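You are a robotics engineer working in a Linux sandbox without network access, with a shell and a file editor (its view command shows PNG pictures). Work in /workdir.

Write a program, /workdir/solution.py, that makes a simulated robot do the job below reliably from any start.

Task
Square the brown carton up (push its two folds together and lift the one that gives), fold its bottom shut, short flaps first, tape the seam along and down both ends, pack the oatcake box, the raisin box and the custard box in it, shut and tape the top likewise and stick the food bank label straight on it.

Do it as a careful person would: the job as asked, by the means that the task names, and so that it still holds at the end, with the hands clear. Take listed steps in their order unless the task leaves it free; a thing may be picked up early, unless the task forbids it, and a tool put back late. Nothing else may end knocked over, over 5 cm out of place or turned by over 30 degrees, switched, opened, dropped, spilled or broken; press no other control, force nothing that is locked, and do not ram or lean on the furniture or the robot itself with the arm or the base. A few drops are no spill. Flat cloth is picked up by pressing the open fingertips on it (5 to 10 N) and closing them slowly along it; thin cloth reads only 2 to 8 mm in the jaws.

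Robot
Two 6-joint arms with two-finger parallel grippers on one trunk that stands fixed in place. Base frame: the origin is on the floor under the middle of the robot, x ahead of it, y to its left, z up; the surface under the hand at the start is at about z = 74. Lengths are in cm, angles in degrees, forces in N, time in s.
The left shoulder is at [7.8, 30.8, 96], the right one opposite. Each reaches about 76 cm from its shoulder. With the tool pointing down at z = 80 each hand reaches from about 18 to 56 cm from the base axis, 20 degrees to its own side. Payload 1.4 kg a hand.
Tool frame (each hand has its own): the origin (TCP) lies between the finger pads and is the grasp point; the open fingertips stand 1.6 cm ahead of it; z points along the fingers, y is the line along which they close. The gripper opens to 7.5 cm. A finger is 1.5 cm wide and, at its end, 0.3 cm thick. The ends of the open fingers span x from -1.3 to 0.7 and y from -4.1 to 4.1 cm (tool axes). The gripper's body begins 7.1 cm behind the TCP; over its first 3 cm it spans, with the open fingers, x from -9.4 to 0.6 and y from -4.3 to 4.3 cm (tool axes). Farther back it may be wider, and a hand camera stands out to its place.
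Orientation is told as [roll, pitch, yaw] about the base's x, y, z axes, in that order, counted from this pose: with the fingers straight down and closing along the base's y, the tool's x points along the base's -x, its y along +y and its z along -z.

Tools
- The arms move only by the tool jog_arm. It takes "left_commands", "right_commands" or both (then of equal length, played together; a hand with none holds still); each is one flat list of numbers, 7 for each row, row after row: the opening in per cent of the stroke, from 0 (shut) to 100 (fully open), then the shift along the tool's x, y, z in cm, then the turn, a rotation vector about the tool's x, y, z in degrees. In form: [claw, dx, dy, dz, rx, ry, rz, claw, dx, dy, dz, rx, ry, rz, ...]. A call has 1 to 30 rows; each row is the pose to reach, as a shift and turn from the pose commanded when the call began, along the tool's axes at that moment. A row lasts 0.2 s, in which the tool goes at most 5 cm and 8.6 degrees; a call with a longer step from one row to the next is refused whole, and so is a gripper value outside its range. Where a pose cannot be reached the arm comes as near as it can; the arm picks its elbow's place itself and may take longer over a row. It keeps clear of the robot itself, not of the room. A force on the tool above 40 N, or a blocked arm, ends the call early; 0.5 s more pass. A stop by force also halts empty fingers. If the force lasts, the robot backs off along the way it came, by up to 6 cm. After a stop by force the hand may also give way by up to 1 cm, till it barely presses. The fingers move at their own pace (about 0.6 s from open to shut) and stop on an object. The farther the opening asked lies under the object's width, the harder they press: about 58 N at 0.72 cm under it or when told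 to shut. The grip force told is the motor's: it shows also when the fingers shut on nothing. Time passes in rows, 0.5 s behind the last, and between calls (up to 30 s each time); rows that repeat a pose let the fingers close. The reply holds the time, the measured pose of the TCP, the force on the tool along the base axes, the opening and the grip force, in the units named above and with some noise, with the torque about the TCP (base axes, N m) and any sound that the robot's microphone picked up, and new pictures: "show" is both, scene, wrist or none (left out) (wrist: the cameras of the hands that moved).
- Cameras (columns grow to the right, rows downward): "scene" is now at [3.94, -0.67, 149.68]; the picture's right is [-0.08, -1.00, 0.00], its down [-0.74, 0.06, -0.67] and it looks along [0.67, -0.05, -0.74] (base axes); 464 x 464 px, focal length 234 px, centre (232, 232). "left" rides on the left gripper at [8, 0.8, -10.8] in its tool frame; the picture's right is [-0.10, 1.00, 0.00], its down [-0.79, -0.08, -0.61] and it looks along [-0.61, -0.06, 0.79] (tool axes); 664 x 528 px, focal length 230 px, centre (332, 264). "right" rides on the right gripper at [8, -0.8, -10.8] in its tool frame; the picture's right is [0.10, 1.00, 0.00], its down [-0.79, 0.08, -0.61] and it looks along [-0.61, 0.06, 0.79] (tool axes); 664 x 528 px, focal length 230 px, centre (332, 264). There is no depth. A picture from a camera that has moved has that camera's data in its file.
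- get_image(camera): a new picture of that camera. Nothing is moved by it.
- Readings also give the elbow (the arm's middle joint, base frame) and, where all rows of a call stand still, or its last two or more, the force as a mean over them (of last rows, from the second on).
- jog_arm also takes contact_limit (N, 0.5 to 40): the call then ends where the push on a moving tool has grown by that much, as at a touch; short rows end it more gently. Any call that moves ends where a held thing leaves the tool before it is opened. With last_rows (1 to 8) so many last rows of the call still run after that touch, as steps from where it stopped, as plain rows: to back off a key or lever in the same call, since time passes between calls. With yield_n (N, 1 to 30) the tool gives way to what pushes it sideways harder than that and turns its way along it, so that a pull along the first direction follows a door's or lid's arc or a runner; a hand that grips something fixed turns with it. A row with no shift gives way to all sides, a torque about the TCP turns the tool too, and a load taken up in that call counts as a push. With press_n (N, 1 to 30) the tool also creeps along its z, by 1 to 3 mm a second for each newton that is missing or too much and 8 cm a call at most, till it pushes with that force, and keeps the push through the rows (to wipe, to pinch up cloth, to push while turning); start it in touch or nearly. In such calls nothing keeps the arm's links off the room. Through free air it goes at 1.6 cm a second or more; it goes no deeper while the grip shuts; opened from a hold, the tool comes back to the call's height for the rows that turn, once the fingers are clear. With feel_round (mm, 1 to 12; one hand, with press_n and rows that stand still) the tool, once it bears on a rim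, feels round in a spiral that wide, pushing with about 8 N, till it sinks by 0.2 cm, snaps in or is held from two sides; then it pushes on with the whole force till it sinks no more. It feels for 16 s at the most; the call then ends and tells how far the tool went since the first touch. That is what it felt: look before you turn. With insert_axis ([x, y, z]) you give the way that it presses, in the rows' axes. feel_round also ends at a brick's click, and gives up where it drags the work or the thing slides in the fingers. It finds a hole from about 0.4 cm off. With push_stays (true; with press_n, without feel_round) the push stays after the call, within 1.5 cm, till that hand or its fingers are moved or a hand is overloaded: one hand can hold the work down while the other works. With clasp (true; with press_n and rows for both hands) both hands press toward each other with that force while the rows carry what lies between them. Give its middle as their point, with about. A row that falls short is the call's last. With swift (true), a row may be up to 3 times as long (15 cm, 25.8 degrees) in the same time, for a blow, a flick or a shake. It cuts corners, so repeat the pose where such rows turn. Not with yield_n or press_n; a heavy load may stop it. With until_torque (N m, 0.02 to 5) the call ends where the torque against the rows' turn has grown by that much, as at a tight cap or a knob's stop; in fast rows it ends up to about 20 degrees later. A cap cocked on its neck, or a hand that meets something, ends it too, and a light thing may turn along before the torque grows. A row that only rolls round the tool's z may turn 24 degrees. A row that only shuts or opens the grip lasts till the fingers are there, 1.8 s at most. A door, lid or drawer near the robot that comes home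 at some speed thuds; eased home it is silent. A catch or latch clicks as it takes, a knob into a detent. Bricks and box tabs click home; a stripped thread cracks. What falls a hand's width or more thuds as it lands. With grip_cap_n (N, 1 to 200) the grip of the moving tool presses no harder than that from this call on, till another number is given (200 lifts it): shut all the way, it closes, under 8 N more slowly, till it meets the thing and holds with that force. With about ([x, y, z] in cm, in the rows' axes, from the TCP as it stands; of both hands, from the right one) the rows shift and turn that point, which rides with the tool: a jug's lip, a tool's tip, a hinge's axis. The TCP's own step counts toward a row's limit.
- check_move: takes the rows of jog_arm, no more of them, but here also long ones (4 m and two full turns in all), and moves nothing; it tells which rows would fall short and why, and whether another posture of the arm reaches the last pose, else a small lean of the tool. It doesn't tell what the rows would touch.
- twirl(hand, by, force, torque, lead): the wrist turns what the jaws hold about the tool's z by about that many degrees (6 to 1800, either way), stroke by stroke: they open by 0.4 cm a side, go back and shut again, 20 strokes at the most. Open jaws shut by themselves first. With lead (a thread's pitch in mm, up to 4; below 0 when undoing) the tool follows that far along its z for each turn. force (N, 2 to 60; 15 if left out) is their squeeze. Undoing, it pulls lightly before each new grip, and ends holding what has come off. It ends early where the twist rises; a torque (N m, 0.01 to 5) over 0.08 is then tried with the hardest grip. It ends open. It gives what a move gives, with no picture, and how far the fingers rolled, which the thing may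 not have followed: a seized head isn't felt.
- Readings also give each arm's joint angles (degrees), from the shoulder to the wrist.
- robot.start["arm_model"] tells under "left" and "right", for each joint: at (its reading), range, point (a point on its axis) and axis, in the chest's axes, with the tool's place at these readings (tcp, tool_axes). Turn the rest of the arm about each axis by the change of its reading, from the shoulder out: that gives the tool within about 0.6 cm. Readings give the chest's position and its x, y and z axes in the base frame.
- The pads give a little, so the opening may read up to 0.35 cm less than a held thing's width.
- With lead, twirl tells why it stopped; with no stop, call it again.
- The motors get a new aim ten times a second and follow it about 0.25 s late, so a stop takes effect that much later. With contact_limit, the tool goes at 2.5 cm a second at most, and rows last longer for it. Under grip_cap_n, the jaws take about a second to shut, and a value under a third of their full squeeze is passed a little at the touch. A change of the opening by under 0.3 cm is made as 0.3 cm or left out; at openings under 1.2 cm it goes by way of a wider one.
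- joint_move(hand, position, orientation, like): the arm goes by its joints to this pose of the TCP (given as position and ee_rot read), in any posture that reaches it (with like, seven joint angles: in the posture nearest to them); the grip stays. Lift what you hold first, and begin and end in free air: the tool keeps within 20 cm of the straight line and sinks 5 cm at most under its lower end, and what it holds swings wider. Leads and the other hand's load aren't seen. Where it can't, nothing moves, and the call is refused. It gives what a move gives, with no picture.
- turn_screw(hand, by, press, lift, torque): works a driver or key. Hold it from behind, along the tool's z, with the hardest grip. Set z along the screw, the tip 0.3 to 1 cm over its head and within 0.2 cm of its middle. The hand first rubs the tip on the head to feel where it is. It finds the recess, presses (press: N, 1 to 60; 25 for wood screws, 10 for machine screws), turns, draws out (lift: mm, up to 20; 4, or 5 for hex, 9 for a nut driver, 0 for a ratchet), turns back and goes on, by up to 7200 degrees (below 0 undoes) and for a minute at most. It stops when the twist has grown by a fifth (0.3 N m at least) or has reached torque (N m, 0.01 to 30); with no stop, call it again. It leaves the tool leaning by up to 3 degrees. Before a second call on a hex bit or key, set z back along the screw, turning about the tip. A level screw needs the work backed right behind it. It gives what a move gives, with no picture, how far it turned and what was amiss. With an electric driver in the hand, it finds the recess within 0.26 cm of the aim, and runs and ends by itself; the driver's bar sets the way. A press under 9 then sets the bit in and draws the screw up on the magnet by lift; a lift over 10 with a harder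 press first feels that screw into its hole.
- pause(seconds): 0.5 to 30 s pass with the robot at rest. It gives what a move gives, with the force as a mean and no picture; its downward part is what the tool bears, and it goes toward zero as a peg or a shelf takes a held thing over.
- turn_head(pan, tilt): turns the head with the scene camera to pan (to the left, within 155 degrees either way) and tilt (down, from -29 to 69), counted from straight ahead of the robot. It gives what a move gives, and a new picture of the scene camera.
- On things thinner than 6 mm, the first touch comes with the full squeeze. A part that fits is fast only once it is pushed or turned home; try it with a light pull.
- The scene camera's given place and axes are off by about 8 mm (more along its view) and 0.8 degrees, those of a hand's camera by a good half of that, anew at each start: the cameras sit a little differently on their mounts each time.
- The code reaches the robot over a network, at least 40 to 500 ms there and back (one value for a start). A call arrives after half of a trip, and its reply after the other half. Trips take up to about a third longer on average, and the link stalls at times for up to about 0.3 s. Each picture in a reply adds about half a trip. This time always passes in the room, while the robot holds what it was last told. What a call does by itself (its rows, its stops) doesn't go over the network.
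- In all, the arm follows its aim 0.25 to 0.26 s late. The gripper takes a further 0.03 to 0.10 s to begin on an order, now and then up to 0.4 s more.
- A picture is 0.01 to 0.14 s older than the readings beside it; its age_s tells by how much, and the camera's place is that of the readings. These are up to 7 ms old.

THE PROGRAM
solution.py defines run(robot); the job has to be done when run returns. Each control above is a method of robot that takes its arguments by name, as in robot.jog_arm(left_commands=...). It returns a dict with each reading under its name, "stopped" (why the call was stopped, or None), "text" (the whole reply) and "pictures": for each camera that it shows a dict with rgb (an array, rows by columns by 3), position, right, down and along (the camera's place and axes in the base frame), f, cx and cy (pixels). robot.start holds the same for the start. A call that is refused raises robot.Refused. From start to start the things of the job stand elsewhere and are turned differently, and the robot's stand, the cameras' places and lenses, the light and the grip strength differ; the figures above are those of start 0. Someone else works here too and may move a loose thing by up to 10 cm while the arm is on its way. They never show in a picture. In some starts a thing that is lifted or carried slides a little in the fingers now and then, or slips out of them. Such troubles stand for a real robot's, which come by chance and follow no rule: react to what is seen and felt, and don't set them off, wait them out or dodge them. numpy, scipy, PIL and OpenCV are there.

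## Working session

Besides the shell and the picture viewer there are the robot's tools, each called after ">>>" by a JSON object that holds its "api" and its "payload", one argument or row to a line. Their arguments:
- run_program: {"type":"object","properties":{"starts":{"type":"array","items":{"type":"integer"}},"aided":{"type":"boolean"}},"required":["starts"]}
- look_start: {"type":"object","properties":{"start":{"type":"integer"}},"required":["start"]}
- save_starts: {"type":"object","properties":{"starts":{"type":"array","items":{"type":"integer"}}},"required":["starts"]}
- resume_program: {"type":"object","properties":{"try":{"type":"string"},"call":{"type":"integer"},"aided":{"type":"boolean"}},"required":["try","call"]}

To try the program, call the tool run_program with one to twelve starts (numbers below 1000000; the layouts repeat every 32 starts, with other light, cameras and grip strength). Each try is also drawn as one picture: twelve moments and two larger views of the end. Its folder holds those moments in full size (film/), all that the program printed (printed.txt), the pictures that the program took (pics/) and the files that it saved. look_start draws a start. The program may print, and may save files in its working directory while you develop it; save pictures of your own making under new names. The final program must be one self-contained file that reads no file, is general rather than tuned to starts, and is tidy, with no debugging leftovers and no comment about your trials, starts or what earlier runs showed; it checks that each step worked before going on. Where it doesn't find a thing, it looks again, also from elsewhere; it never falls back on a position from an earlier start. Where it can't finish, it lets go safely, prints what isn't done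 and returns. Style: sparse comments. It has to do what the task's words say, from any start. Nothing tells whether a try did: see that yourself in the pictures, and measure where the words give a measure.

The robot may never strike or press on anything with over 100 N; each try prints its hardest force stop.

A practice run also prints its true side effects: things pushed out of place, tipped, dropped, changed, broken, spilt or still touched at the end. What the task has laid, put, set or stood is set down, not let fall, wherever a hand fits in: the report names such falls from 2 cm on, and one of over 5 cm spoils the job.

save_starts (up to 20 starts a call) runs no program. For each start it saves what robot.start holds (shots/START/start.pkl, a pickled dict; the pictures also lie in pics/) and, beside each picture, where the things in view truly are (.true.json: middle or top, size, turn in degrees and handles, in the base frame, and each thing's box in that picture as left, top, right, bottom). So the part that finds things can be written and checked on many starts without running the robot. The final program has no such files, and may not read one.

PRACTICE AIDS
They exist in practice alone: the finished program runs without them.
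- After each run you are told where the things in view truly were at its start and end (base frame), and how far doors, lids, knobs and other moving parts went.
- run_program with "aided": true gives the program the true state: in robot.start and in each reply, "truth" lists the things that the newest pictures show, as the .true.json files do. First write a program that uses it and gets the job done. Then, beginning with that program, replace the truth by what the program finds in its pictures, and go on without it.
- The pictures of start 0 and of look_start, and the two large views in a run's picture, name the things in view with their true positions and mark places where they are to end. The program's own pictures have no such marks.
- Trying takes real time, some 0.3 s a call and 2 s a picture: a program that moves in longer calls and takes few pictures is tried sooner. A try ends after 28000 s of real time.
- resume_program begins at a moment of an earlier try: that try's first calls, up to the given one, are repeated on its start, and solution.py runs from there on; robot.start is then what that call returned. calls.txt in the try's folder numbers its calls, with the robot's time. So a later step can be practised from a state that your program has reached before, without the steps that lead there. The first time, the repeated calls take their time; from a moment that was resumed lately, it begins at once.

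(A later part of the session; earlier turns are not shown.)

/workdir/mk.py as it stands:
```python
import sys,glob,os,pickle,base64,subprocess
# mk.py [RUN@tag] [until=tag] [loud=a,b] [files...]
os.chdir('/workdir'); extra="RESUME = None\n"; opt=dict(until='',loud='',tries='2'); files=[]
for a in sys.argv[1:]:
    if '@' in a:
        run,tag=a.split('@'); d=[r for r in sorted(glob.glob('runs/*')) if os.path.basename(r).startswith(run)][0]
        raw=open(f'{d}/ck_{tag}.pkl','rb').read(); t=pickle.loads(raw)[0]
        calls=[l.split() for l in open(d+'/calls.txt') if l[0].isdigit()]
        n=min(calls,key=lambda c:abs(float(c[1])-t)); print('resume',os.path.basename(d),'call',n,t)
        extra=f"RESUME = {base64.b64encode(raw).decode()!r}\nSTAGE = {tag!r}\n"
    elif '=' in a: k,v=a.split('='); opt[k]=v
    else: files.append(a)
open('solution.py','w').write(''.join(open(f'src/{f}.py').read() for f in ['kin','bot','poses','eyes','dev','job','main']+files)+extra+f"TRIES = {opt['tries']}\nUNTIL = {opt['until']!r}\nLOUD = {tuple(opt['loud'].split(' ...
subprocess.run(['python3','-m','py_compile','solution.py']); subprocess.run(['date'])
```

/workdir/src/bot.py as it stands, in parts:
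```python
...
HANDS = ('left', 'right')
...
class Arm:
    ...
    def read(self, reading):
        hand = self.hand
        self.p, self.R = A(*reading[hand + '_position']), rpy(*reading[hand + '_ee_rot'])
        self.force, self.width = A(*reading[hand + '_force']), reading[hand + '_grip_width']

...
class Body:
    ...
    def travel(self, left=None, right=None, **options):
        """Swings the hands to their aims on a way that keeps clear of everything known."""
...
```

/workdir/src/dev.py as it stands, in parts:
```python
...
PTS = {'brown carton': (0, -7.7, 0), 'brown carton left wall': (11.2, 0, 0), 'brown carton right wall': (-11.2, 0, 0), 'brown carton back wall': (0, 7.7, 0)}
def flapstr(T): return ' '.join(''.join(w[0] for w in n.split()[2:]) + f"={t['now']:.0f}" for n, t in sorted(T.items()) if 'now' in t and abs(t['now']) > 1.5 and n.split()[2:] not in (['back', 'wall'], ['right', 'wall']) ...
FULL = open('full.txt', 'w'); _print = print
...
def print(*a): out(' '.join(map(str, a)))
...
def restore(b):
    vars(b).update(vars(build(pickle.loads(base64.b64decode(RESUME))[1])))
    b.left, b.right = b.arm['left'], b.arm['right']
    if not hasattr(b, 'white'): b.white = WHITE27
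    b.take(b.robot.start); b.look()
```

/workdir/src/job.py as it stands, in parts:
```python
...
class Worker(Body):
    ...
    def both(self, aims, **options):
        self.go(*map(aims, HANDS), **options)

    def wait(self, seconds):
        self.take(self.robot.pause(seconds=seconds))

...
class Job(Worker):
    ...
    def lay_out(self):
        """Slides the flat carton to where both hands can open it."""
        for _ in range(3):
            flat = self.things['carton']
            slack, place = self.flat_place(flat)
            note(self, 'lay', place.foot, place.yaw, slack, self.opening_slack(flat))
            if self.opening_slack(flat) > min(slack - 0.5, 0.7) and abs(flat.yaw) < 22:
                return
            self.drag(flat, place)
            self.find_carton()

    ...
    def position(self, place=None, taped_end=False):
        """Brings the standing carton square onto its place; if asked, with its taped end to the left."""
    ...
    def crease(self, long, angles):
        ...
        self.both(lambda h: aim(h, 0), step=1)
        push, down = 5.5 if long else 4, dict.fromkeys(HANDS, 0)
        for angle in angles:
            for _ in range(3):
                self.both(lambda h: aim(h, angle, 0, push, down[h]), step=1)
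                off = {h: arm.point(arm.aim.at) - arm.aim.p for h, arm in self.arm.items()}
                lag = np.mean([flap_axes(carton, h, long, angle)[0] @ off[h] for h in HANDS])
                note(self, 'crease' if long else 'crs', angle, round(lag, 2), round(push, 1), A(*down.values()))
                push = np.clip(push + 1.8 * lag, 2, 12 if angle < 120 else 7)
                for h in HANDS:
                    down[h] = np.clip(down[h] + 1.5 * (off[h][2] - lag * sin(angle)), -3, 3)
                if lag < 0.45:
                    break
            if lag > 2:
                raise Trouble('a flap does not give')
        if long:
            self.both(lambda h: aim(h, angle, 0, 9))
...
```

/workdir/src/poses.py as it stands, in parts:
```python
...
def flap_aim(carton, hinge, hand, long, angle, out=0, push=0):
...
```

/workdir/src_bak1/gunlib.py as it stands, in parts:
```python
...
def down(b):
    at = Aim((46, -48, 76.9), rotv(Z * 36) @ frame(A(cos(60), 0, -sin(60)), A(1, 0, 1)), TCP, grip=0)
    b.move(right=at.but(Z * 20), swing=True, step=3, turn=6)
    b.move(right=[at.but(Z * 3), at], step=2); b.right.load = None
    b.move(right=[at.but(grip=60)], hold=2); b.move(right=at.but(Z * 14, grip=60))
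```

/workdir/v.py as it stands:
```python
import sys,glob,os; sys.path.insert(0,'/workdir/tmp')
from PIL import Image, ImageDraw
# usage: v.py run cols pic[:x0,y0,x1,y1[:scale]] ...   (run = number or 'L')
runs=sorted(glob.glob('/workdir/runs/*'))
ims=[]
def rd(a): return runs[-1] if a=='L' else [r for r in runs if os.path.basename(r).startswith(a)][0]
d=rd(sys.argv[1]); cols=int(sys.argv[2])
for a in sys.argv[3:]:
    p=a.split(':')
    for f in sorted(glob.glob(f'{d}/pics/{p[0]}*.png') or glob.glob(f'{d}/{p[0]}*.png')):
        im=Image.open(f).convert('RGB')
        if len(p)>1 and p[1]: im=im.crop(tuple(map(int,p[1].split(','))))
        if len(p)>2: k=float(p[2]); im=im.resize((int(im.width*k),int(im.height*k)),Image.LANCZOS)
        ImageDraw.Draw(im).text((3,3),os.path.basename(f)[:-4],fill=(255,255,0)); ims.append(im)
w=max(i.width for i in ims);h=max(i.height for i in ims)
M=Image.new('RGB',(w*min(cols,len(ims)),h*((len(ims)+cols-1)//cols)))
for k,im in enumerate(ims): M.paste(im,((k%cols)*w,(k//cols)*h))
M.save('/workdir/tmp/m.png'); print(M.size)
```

```bash
cd /workdir && grep -E "crease|carton t|pack t6[01]|box t|survey t6" runs/075_start27/full.txt | sed -E 's/ (bbf|fbf|lbf|rbf|lw)=9[01]//g; s/ (bbf|fbf|lbf|rbf|lw)=89//g' | cut -c1-170; ls runs/075_start27/pics | grep png | tail -14 | tr '\n' ' '; ls runs/075_start27/film;  python3 v.py L 2 $(ls runs/075_start27/pics | grep left.png | tail -1 | sed 's/.png//') film/11:130,100,460,364:2
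```

```text
[carton t584] [37.9 -0.4] -3.00 h18.1 a-3 fit1.00 
[box t592] rai[32.8, 53.2, 75.8] y92 t0 5.33 Le[-0. -0.2 -0.3] 
[pack t605] rai[37.8, 1.5, 88.0] y-92 t10 Le[-0.  0.1 0.2]
[pack t606] rai[37.8, 1.6, 82.2] y-92 t10 Le[-0.1 0.1 0.2]
[pack t608] rai[41.1, -1.2, 82.1] y-90 t14 Le[0.1 -0.1 0.2]
[pack t609] rai[41.0, -1.2, 79.6] y-91 t14 Le[-0.1 0.1 -0.3]
[pack t610] rai[41.5, -2.3, 77.9] y-92 t13 Le[0.  0.2 -0.4]
[pack t611] rai[41.8, -2.5, 77.5] y-92 t14 Le[0.1 0. 0.5]
[pack t618] rai[41.8, -2.3, 76.4] y-91 t3 1 Le[-0.  0.1 -0.3]
[survey t622] fee[70.9 10.1]0 cus[32.7 39.4]-88 gun[47.3 -49. ]36 
[carton t622] [38.2 -0.4] -3.70 h18.1 a-4 fit1.00 
[box t634] cus[32.7, 39.3, 76.1] y92 t0 5.48 Le[-0.1 -0.1 -0.1]
[survey t658] fee[70.8 10. ]0 gun[47.4 -49.1]36 
[carton t658] [38.3 -0.4] -3.40 h18.1 a-3 fit1.00 
[survey t694] fee[70.7 10. ]0 gun[47.3 -49. ]36 
[carton t694] [38.3 -0.5] -3.40 h18.1 a-3 fit1.00 
[survey t694] fee[70.7 10. ]0 gun[47.3 -49. ]36 
[carton t694] [38.3 -0.4] -3.40 h18.1 a-3 fit1.00 
[crease t707] 12 -0.23 5.50 [0. 0.] Le[0.4 -0.2 0.5] Re[-0.2 0.  0.1] btf=14 ftf=11 ltf=79 rtf=79
[crease t708] 18 0.23 5.10 [0.8 0.2] Le[-0.1 -0.2 -0.1] Re[0.4 -0.1 0.2] btf=14 ftf=14 ltf=79 rtf=79
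[crease t708] 24 0.65 5.50 [0.6 0.4] Le[-0.6 -0.2 -0.5] Re[0.9 -0.1 0.3] btf=15 ftf=14 ltf=79 rtf=79
[crease t709] 24 0.57 6.70 [-0.6 0.5] Le[-0.6 -0.1 -0.5] Re[0.8 -0.2 0.3] btf=15 ftf=15 ltf=80 rtf=79
[crease t710] 24 0.53 7.70 [-1.6 0.5] Le[-0.5 -0.4 -0.3] Re[0.7 -0.2 0.3] btf=16 ftf=15 ltf=80 rtf=79
[crease t711] 30 0.96 8.70 [-2.3 0.6] Le[-0.9 -0.5 -0.3] Re[1.2 -0.3 0.5] btf=16 ftf=16 ltf=80 rtf=80
[crease t712] 30 0.90 10.40 [-3.  0.5] Le[-0.8 -0.5 -0.2] Re[1.2 -0.3 0.4] btf=16 ftf=16 ltf=80 rtf=80
[crease t712] 30 0.81 12.00 [-3.  0.4] Le[-0.7 -0.5 -0.1] Re[1. -0.2 0.4] btf=17 ftf=17 ltf=80 rtf=80
[crease t713] 36 1.12 12.00 [-3.  0.4] Le[-1.3 -0.6 -0.6] Re[1.5 -0.4 0.5] btf=18 ftf=17 ltf=80 rtf=80
[crease t714] 36 1.08 12.00 [-3.  0.2] Le[-1.3 -0.5 -0.6] Re[1.5 -0.3 0.5] btf=18 ftf=18 ltf=81 rtf=81
[crease t715] 36 1.04 12.00 [-3.  0.1] Le[-1.2 -0.5 -0.6] Re[1.4 -0.3 0.6] btf=19 ftf=18 ltf=81 rtf=81
[crease t716] 43 1.22 12.00 [-3. 0.] Le[-2. -0.2 -1.5] Re[1.9 -0.4 0.8] btf=19 ftf=19 ltf=81 rtf=81
[crease t717] 43 1.17 12.00 [-3. 0.] Le[-2. -0.2 -1.5] Re[1.8 -0.4 0.8] btf=20 ftf=19 ltf=81 rtf=82
[crease t718] 43 1.12 12.00 [-3.  0.1] Le[-2. -0.1 -1.5] Re[1.7 -0.4 0.8] btf=21 ftf=20 ltf=82 rtf=82
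[crease t718] 50 1.11 12.00 [-3.  0.1] Le[-2.9 0.5 -2.6] Re[2.2 -0.4 1.2] btf=22 ftf=21 ltf=82 rtf=82
[crease t719] 50 1.03 12.00 [-3.  0.7] Le[-3.  0.5 -2.7] Re[2. -0.4 1.2] btf=22 ftf=21 ltf=82 rtf=82
[crease t720] 50 1.02 12.00 [-3.  1.2] Le[-3.  0.5 -2.7] Re[2. -0.4 1.1] btf=24 ftf=21 ltf=83 rtf=83
[crease t721] 58 0.67 12.00 [-3.  1.7] Le[-3.7 1.1 -3.6] Re[2.6 -0.5 1.2] btf=26 ftf=10 ltf=83 rtf=83
[crease t722] 58 0.50 12.00 [-3.  2.7] Le[-3.7 1.1 -3.6] Re[2.5 -0.5 0.9] btf=28 ftf=10 ltf=84 rtf=84
[crease t723] 58 -0.68 12.00 [-3. 3.] Le[-3.4 1.2 -3.6] Re[0.9 -0.8 -0.7] btf=60 ftf=9 ltf=88 rtf=88
[crease t723] 66 -4.06 10.80 [-3.  2.8] Le[-3.1 1.3 -2.9] Re[-5.8 -2.6 -4.9] btf=40 ftf=9 ltf=114 rtf=86
[crease t725] 74 -2.44 3.50 [-1.8 1. ] Le[-3.2 0.8 -2. ] Re[-2.7 -1. -3.3] btf=34 ftf=9 ltf=100 rtf=85
[crease t726] 82 -1.48 2.00 [-1.2 -0.4] Le[-3.2 0.5 -1.2] Re[-1.6 -0.6 -2. ] btf=30 ftf=9 ltf=95 rtf=85
[crease t727] 90 -0.77 2.00 [-0.8 -1.3] Le[-3.3 0.3 -0.6] Re[-0.8 -0.2 -1. ] btf=29 ftf=9 ltf=93 rtf=84
376_left.png 376_scene.png 378_left.png 380_scene.png 384_left.png 392_scene.png 398_left.png 398_scene.png 400_left.png 402_scene.png 404_scene.png 426_scene.png 427_scene.png 429_scene.png 00_541s.png
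01_571s.png
02_584s.png
03_602s.png
04_615s.png
05_622s.png
06_653s.png
07_658s.png
08_664s.png
09_694s.png
10_701s.png
11_732s.png
(1328, 528)
```

View /workdir/tmp/m.png

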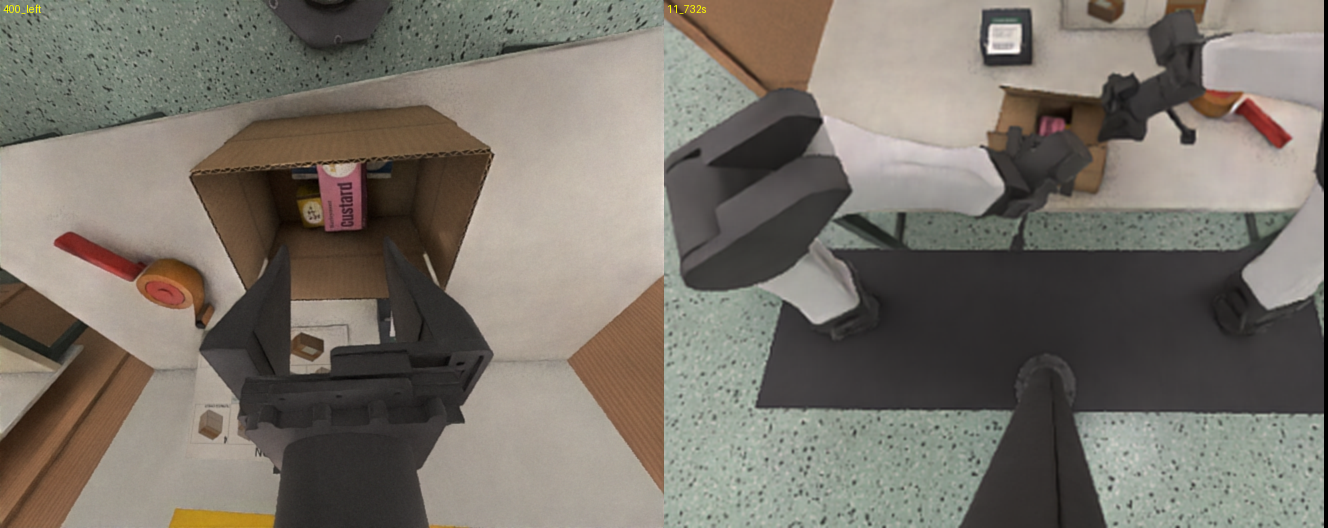

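```bash
cd /workdir && cat > src/x1.py <<'E'

def run(robot):
    b = Job(robot); restore(b)
    carton = b.position()
    def aim(h, angle, out=0, push=0): return flap_aim(carton, b.hinge, h, False, angle, out, push)
    def tell(tag):
        T = {t['name']: t for t in robot.get_image(camera='scene').get('truth', [])}
        print(tag, [T[n]['now'] for n in ('brown carton left top flap', 'brown carton right top flap') if n in T], b.last['t'])
    b.travel(*(aim(h, 0, 3) for h in HANDS))
    b.both(lambda h: aim(h, 0), step=1)
    b.both(lambda h: [aim(h, a, 0, 4.5) for a in (14, 24, 34, 46, 60, 75, 92, 110, 130)], step=1); tell('down')
    for w in (0.5, 2, 4, 30, 30, 0.5, 0.5, 0.5):
        b.wait(w)
        b.both(lambda h: [aim(h, a, 1.5) for a in (120, 100, 80, 60)], step=1.5); tell(f'rest after {w}')
        b.both(lambda h: [aim(h, a, 0, f) for a, f in ((80, 0), (95, 2), (110, 3), (132, 5))], step=1.5)
    tell('down')
    b.both(lambda h: [aim(h, a, 1.5) for a in (120, 100, 80, 60)], step=1.5); tell('rest')
    b.wait(20); tell('later')
E
python3 mk.py 075@pack3 x1
```

```text
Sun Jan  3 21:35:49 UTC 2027
resume 075_start27 call ['352', '654.1', 's', 'jog_arm'] 654.1
```

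>>> {"api": "resume_program", "payload": {
  "try": "075_start27",
  "call": 352,
  "aided": true
}}

```text
start 27: the program ran to its end; ended at 802 s after 44 calls; force stops 0; side effects: none; picture: runs/076_start27/film.png
truly, at the start (base frame, cm): brown carton middle [43.8, -4.0, 74.2], turned -91.0 degrees; oatcake box middle [36.5, 20.0, 76.0], turned -87.0 degrees; brown carton inside top [39.3, -3.9, 81.8], turned -91.0 degrees; raisin box middle [46.7, 25.9, 75.8], turned 72.0 degrees; custard box middle [58.1, 17.8, 76.1], turned 4.0 degrees; food bank label middle [69.0, 10.0, 81.5], turned -90.0 degrees; brown carton front bottom flap middle [34.9, -3.8, 74.2], turned to 0.0 degrees (shut 90.0, open 0.0); brown carton left bottom flap middle [35.3, -0.3, 74.8], turned to 0.0 degrees (shut 90.0, open 0.0); brown carton back bottom flap middle [34.7, -18.8, 75.1], turned to 0.0 degrees (shut 90.0, open 0.0); brown carton left wall middle [43.8, -0.4, 74.8], turned to 2.0 degrees (shut 90.0, open 0.0); brown carton back wall middle [43.6, -18.9, 75.1], turned to 178.0 degrees (shut 90.0, open 0.0); brown carton front top flap middle [52.6, -4.1, 74.2], turned to 0.0 degrees (shut 90.0, open 0.0); brown carton left top flap middle [52.3, -0.5, 74.8], turned to 0.0 degrees (shut 90.0, open 0.0); brown carton back top flap middle [52.5, -19.1, 75.1], turned to 0.0 degrees (shut 90.0, open 0.0); red tape gun middle [53.4, -39.6, 76.9], turned 10.0 degrees
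truly, at the end (base frame, cm): brown carton middle [30.7, -0.1, 79.2], turned 86.0 degrees; oatcake box middle [34.5, -0.1, 76.7], turned 83.0 degrees; brown carton inside top [38.4, -0.6, 74.8], turned 86.0 degrees; raisin box middle [41.8, -2.3, 76.4], turned -91.0 degrees; custard box middle [37.2, -0.1, 80.8], turned 177.0 degrees; food bank label middle [69.0, 10.0, 81.5], turned -90.0 degrees; brown carton right top flap middle [38.9, 6.8, 84.6], turned to 79.9 degrees (shut 90.0, open 0.0); brown carton left top flap middle [38.0, -8.0, 84.6], turned to 79.9 degrees (shut 90.0, open 0.0); brown carton right wall middle [39.1, 10.6, 79.2], turned to 90.0 degrees (shut 90.0, open 0.0); brown carton left wall middle [37.7, -11.8, 79.2], turned to 90.0 degrees (shut 90.0, open 0.0); brown carton front top flap middle [30.8, -0.1, 88.1], turned to 0.7 degrees (shut 90.0, open 0.0); brown carton back top flap middle [46.1, -1.1, 88.1], turned to 0.4 degrees (shut 90.0, open 0.0); brown carton right bottom flap middle [38.9, 6.8, 74.5], turned to 89.7 degrees (shut 90.0, open 0.0); brown carton left bottom flap middle [38.0, -8.0, 74.5], turned to 89.7 degrees (shut 90.0, open 0.0); brown carton back wall middle [46.1, -1.1, 79.2], turned to 90.0 degrees (shut 90.0, open 0.0); brown carton front bottom flap middle [34.6, -0.3, 74.2], turned to 90.0 degrees (shut 90.0, open 0.0)
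truly, parts that move: brown carton front bottom flap turns from 90 (shut) to 0 (open) degrees: 0 at the start, 0 to 90.2 on the way, 90 at the end; brown carton left bottom flap turns from 90 (shut) to 0 (open) degrees: 0 at the start, 0 to 89.9 on the way, 89.7 at the end; brown carton back bottom flap turns from 90 (shut) to 0 (open) degrees: 0 at the start, 0 to 90 on the way, 90 at the end; brown carton left wall turns from 90 (shut) to 0 (open) degrees: 2 at the start, 2 to 90.1 on the way, 90 at the end; brown carton back wall turns from 90 (shut) to 0 (open) degrees: 178 at the start, 89.9 to 178 on the way, 90 at the end; brown carton front top flap turns from 90 (shut) to 0 (open) degrees: 0 at the start, 0 to 0.7 on the way, 0.7 at the end; brown carton left top flap turns from 90 (shut) to 0 (open) degrees: 0 at the start, 0 to 132.3 on the way, 79.9 at the end; brown carton back top flap turns from 90 (shut) to 0 (open) degrees: 0 at the start, 0 to 1 on the way, 0.4 at the end
down [132.1, 132.0] 669.1
rest after 0.5 [72.2, 72.4] 672.6
rest after 2 [77.6, 77.7] 679.8
rest after 4 [79.5, 79.5] 688.9
rest after 30 [79.9, 79.9] 723.9
rest after 30 [79.9, 79.9] 759.3
rest after 0.5 [79.9, 79.9] 764.8
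rest after 0.5 [79.9, 79.9] 770.4
rest after 0.5 [79.9, 79.9] 776.0
down [132.2, 132.2] 778.2
rest [79.9, 79.9] 780.6
later [79.9, 79.9] 801.4
```

```bash
cd /workdir && python3 - <<'E'
s=open('src/job.py').read()
s=s.replace("""            for _ in range(3):
                self.both(lambda h: aim(h, angle, 0, push, down[h]), step=1)
""","""            for k in range(16 if long else 3):
                self.both(lambda h: aim(h, angle, 0, push, down[h]), step=1, hold=8 * (k > 3))
""").replace("12 if angle < 120 else 7","15 if long else 7")
open('src/job.py','w').write(s)
s=open('src/dev.py').read()
s=s.replace("abs(t['now']) > 1.5 and","abs(t['now']) > 1.5 and abs(t['now'] - 90) > 0.7 and")
open('src/dev.py','w').write(s)
E
python3 mk.py 075@short2 until=tape4 loud=taped,roller,crease,wall,up,top tries=1
```

```text
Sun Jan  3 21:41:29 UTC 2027
resume 075_start27 call ['378', '693.9', 's', 'jog_arm'] 693.9
```

>>> {"api": "resume_program", "payload": {
  "try": "075_start27",
  "call": 378,
  "aided": true
}}

```text
start 27: the program ran to its end; ended at 733 s after 34 calls; force stops 0; side effects: none; picture: runs/077_start27/film.png
truly, at the start (base frame, cm): brown carton middle [43.8, -4.0, 74.2], turned -91.0 degrees; oatcake box middle [36.5, 20.0, 76.0], turned -87.0 degrees; brown carton inside top [39.3, -3.9, 81.8], turned -91.0 degrees; raisin box middle [46.7, 25.9, 75.8], turned 72.0 degrees; custard box middle [58.1, 17.8, 76.1], turned 4.0 degrees; food bank label middle [69.0, 10.0, 81.5], turned -90.0 degrees; brown carton front bottom flap middle [34.9, -3.8, 74.2], turned to 0.0 degrees (shut 90.0, open 0.0); brown carton left bottom flap middle [35.3, -0.3, 74.8], turned to 0.0 degrees (shut 90.0, open 0.0); brown carton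 back bottom flap middle [34.7, -18.8, 75.1], turned to 0.0 degrees (shut 90.0, open 0.0); brown carton left wall middle [43.8, -0.4, 74.8], turned to 2.0 degrees (shut 90.0, open 0.0); brown carton back wall middle [43.6, -18.9, 75.1], turned to 178.0 degrees (shut 90.0, open 0.0); brown carton front top flap middle [52.6, -4.1, 74.2], turned to 0.0 degrees (shut 90.0, open 0.0); brown carton left top flap middle [52.3, -0.5, 74.8], turned to 0.0 degrees (shut 90.0, open 0.0); brown carton back top flap middle [52.5, -19.1, 75.1], turned to 0.0 degrees (shut 90.0, open 0.0); red tape gun middle [53.4, -39.6, 76.9], turned 10.0 degrees
truly, at the end (base frame, cm): brown carton middle [33.9, -4.5, 79.2], turned 79.0 degrees; oatcake box middle [37.7, -4.9, 76.7], turned 76.0 degrees; brown carton inside top [41.4, -6.0, 74.8], turned 79.0 degrees; raisin box middle [44.5, -8.2, 76.4], turned -100.0 degrees; custard box middle [40.3, -5.2, 80.8], turned 171.0 degrees; food bank label middle [69.0, 10.0, 81.5], turned -90.0 degrees; brown carton left top flap middle [40.0, -13.3, 84.3], turned to 84.1 degrees (shut 90.0, open 0.0); brown carton front top flap middle [34.7, -4.7, 88.0], turned to 12.9 degrees (shut 90.0, open 0.0); brown carton back top flap middle [47.2, -7.2, 87.7], turned to 28.5 degrees (shut 90.0, open 0.0); brown carton right top flap middle [42.9, 1.2, 84.3], turned to 84.2 degrees (shut 90.0, open 0.0); brown carton left wall middle [39.2, -17.0, 79.2], turned to 89.9 degrees (shut 90.0, open 0.0); brown carton right wall middle [43.6, 5.0, 79.2], turned to 89.9 degrees (shut 90.0, open 0.0); brown carton right bottom flap middle [42.9, 1.2, 74.5], turned to 89.7 degrees (shut 90.0, open 0.0); brown carton left bottom flap middle [40.0, -13.2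, 74.5], turned to 89.7 degrees (shut 90.0, open 0.0); brown carton back wall middle [49.0, -7.5, 79.2], turned to 90.1 degrees (shut 90.0, open 0.0); red tape gun middle [53.5, -42.0, 76.9], turned 35.0 degrees
truly, parts that move: brown carton front bottom flap turns from 90 (shut) to 0 (open) degrees: 0 at the start, 0 to 0 on the way, 0 at the end; brown carton left bottom flap turns from 90 (shut) to 0 (open) degrees: 0 at the start, 0 to 89.9 on the way, 89.7 at the end; brown carton back bottom flap turns from 90 (shut) to 0 (open) degrees: 0 at the start, 0 to 0 on the way, 0 at the end; brown carton left wall turns from 90 (shut) to 0 (open) degrees: 2 at the start, 2 to 90.1 on the way, 89.9 at the end; brown carton back wall turns from 90 (shut) to 0 (open) degrees: 178 at the start, 89.9 to 178 on the way, 90.1 at the end; brown carton front top flap turns from 90 (shut) to 0 (open) degrees: 0 at the start, 0 to 28.6 on the way, 12.9 at the end; brown carton left top flap turns from 90 (shut) to 0 (open) degrees: 0 at the start, 0 to 132.4 on the way, 84.1 at the end; brown carton back top flap turns from 90 (shut) to 0 (open) degrees: 0 at the start, 0 to 30.6 on the way, 28.5 at the end
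.4 0. ] Le[-0.3 -0.1 -0.2] Re[0.3 -0.1 0.1] btf=14 ftf=13 ltf=79 rtf=79
[crease t708] 24 0.63 5.60 [-0.  0.1] Le[-0.7 -0.2 -0.4] Re[0.7 -0.2 0.2] btf=15 ftf=14 ltf=79 rtf=79
[crease t709] 24 0.55 6.70 [-1. 0.] Le[-0.6 -0.2 -0.3] Re[0.6 -0.2 0.2] btf=16 ftf=15 ltf=80 rtf=79
[crease t710] 24 0.51 7.70 [-1.8 -0.1] Le[-0.5 -0.3 -0.2] Re[0.6 -0.1 0.2] btf=16 ftf=15 ltf=80 rtf=79
[crease t710] 24 0.46 8.60 [-2.5 -0.1] Le[-0.4 -0.4 -0.1] Re[0.5 -0.2 0.2] btf=16 ftf=16 ltf=80 rtf=80
[crease t713] 24 0.36 9.40 [-2.9 -0.1] Le[-0.2 -0.6 0.2] Re[0.4 -0.2 0.1] btf=17 ftf=17 ltf=80 rtf=80
[crease t714] 30 0.83 10.10 [-2.8 -0.1] Le[-0.7 -0.6 0.2] Re[0.9 -0.2 0.3] btf=17 ftf=17 ltf=80 rtf=80
[crease t715] 30 0.73 11.60 [-3. -0.3] Le[-0.7 -0.5 0. ] Re[0.8 -0.2 0.3] btf=18 ftf=18 ltf=81 rtf=81
[crease t715] 30 0.63 12.90 [-3. -0.4] Le[-0.6 -0.5 0.1] Re[0.7 -0.2 0.3] btf=19 ftf=18 ltf=81 rtf=81
[crease t716] 30 0.48 14.00 [-3. -0.5] Le[-0.5 -0.5 -0. ] Re[0.5 -0.2 0.2] btf=19 ftf=19 ltf=81 rtf=81
[crease t719] 30 0.29 14.90 [-3. -0.6] Le[-0.2 -0.7 0.2] Re[0.3 -0.2 0.1] btf=22 ftf=22 ltf=82 rtf=82
[crease t720] 36 0.56 15.00 [-2.8 -0.6] Le[-0.7 -0.6 0.1] Re[0.6 -0.2 0.2] btf=23 ftf=23 ltf=83 rtf=83
[crease t720] 36 0.43 15.00 [-3. -0.9] Le[-0.6 -0.6 0. ] Re[0.4 -0.2 0.1] btf=25 ftf=25 ltf=83 rtf=83
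[crease t721] 43 0.82 15.00 [-3. -1.] Le[-0.8 -0.6 0.3] Re[0.7 -0.2 0.4] btf=27 ftf=28 ltf=84 rtf=84
[crease t722] 43 -3.54 15.00 [-3. -1.2] Le[0.5 -0.4 0.2] Re[-6.5 -1.1 -3. ] btf=31 ftf=29 ltf=84 rtf=85
[crease t723] 50 -3.46 8.60 [0.9 -2.2] Le[-0.6 1.7 -2.4] Re[-5.2 -0.9 -2.9] btf=30 ftf=15 ltf=84 rtf=85
[crease t724] 58 -1.07 2.40 [1.3 -2.6] Le[-1.2 1.5 -2. ] Re[-1.4 0.3 -0.4] btf=28 ftf=15 ltf=84 rtf=84
[crease t725] 66 -0.46 2.00 [-0.4 -1.8] Le[-0.7 0.7 -0.9] Re[-0.8 0.4 -0. ] btf=28 ftf=15 ltf=84 rtf=84
[crease t726] 74 -0.31 2.00 [-1.2 -1.2] Le[-0.6 0.4 -0.6] Re[-0.6 0.1 -0.1] btf=28 ftf=15 ltf=84 rtf=84
[crease t727] 82 -0.41 2.00 [-1.6 -0.9] Le[-0.6 0.3 -0.5] Re[-0.6 -0.1 -0.3] btf=28 ftf=14 ltf=84 rtf=84
[crease t728] 90 -0.51 2.00 [-1.8 -0.7] Le[-0.8 0.5 -0.8] Re[-0.3 -0.1 -0.2] btf=28 ftf=14 ltf=84 rtf=84
  ! t729 left hand out of reach, approached as far as the arm can: row 4 (row 4: the arm would meet the robot's body; short by 0.7 cm and 2.0 degrees)
fold_long: an arm was stopped
  ! t730 left hand out of reach, approached as far as the arm can: row 2 (row 2: the arm would meet the robot's body; short by 1.4 cm and 0.0 degrees)
TROUBLE long2 an arm was stopped 732.5
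```

```bash
cd /workdir && python3 - <<'E'
s=open('src/job.py').read()
s=s.replace("15 if long else 7","11 if long else 7")
open('src/job.py','w').write(s)
E
python3 mk.py until=long1 tries=2
```

```text
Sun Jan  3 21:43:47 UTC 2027
```

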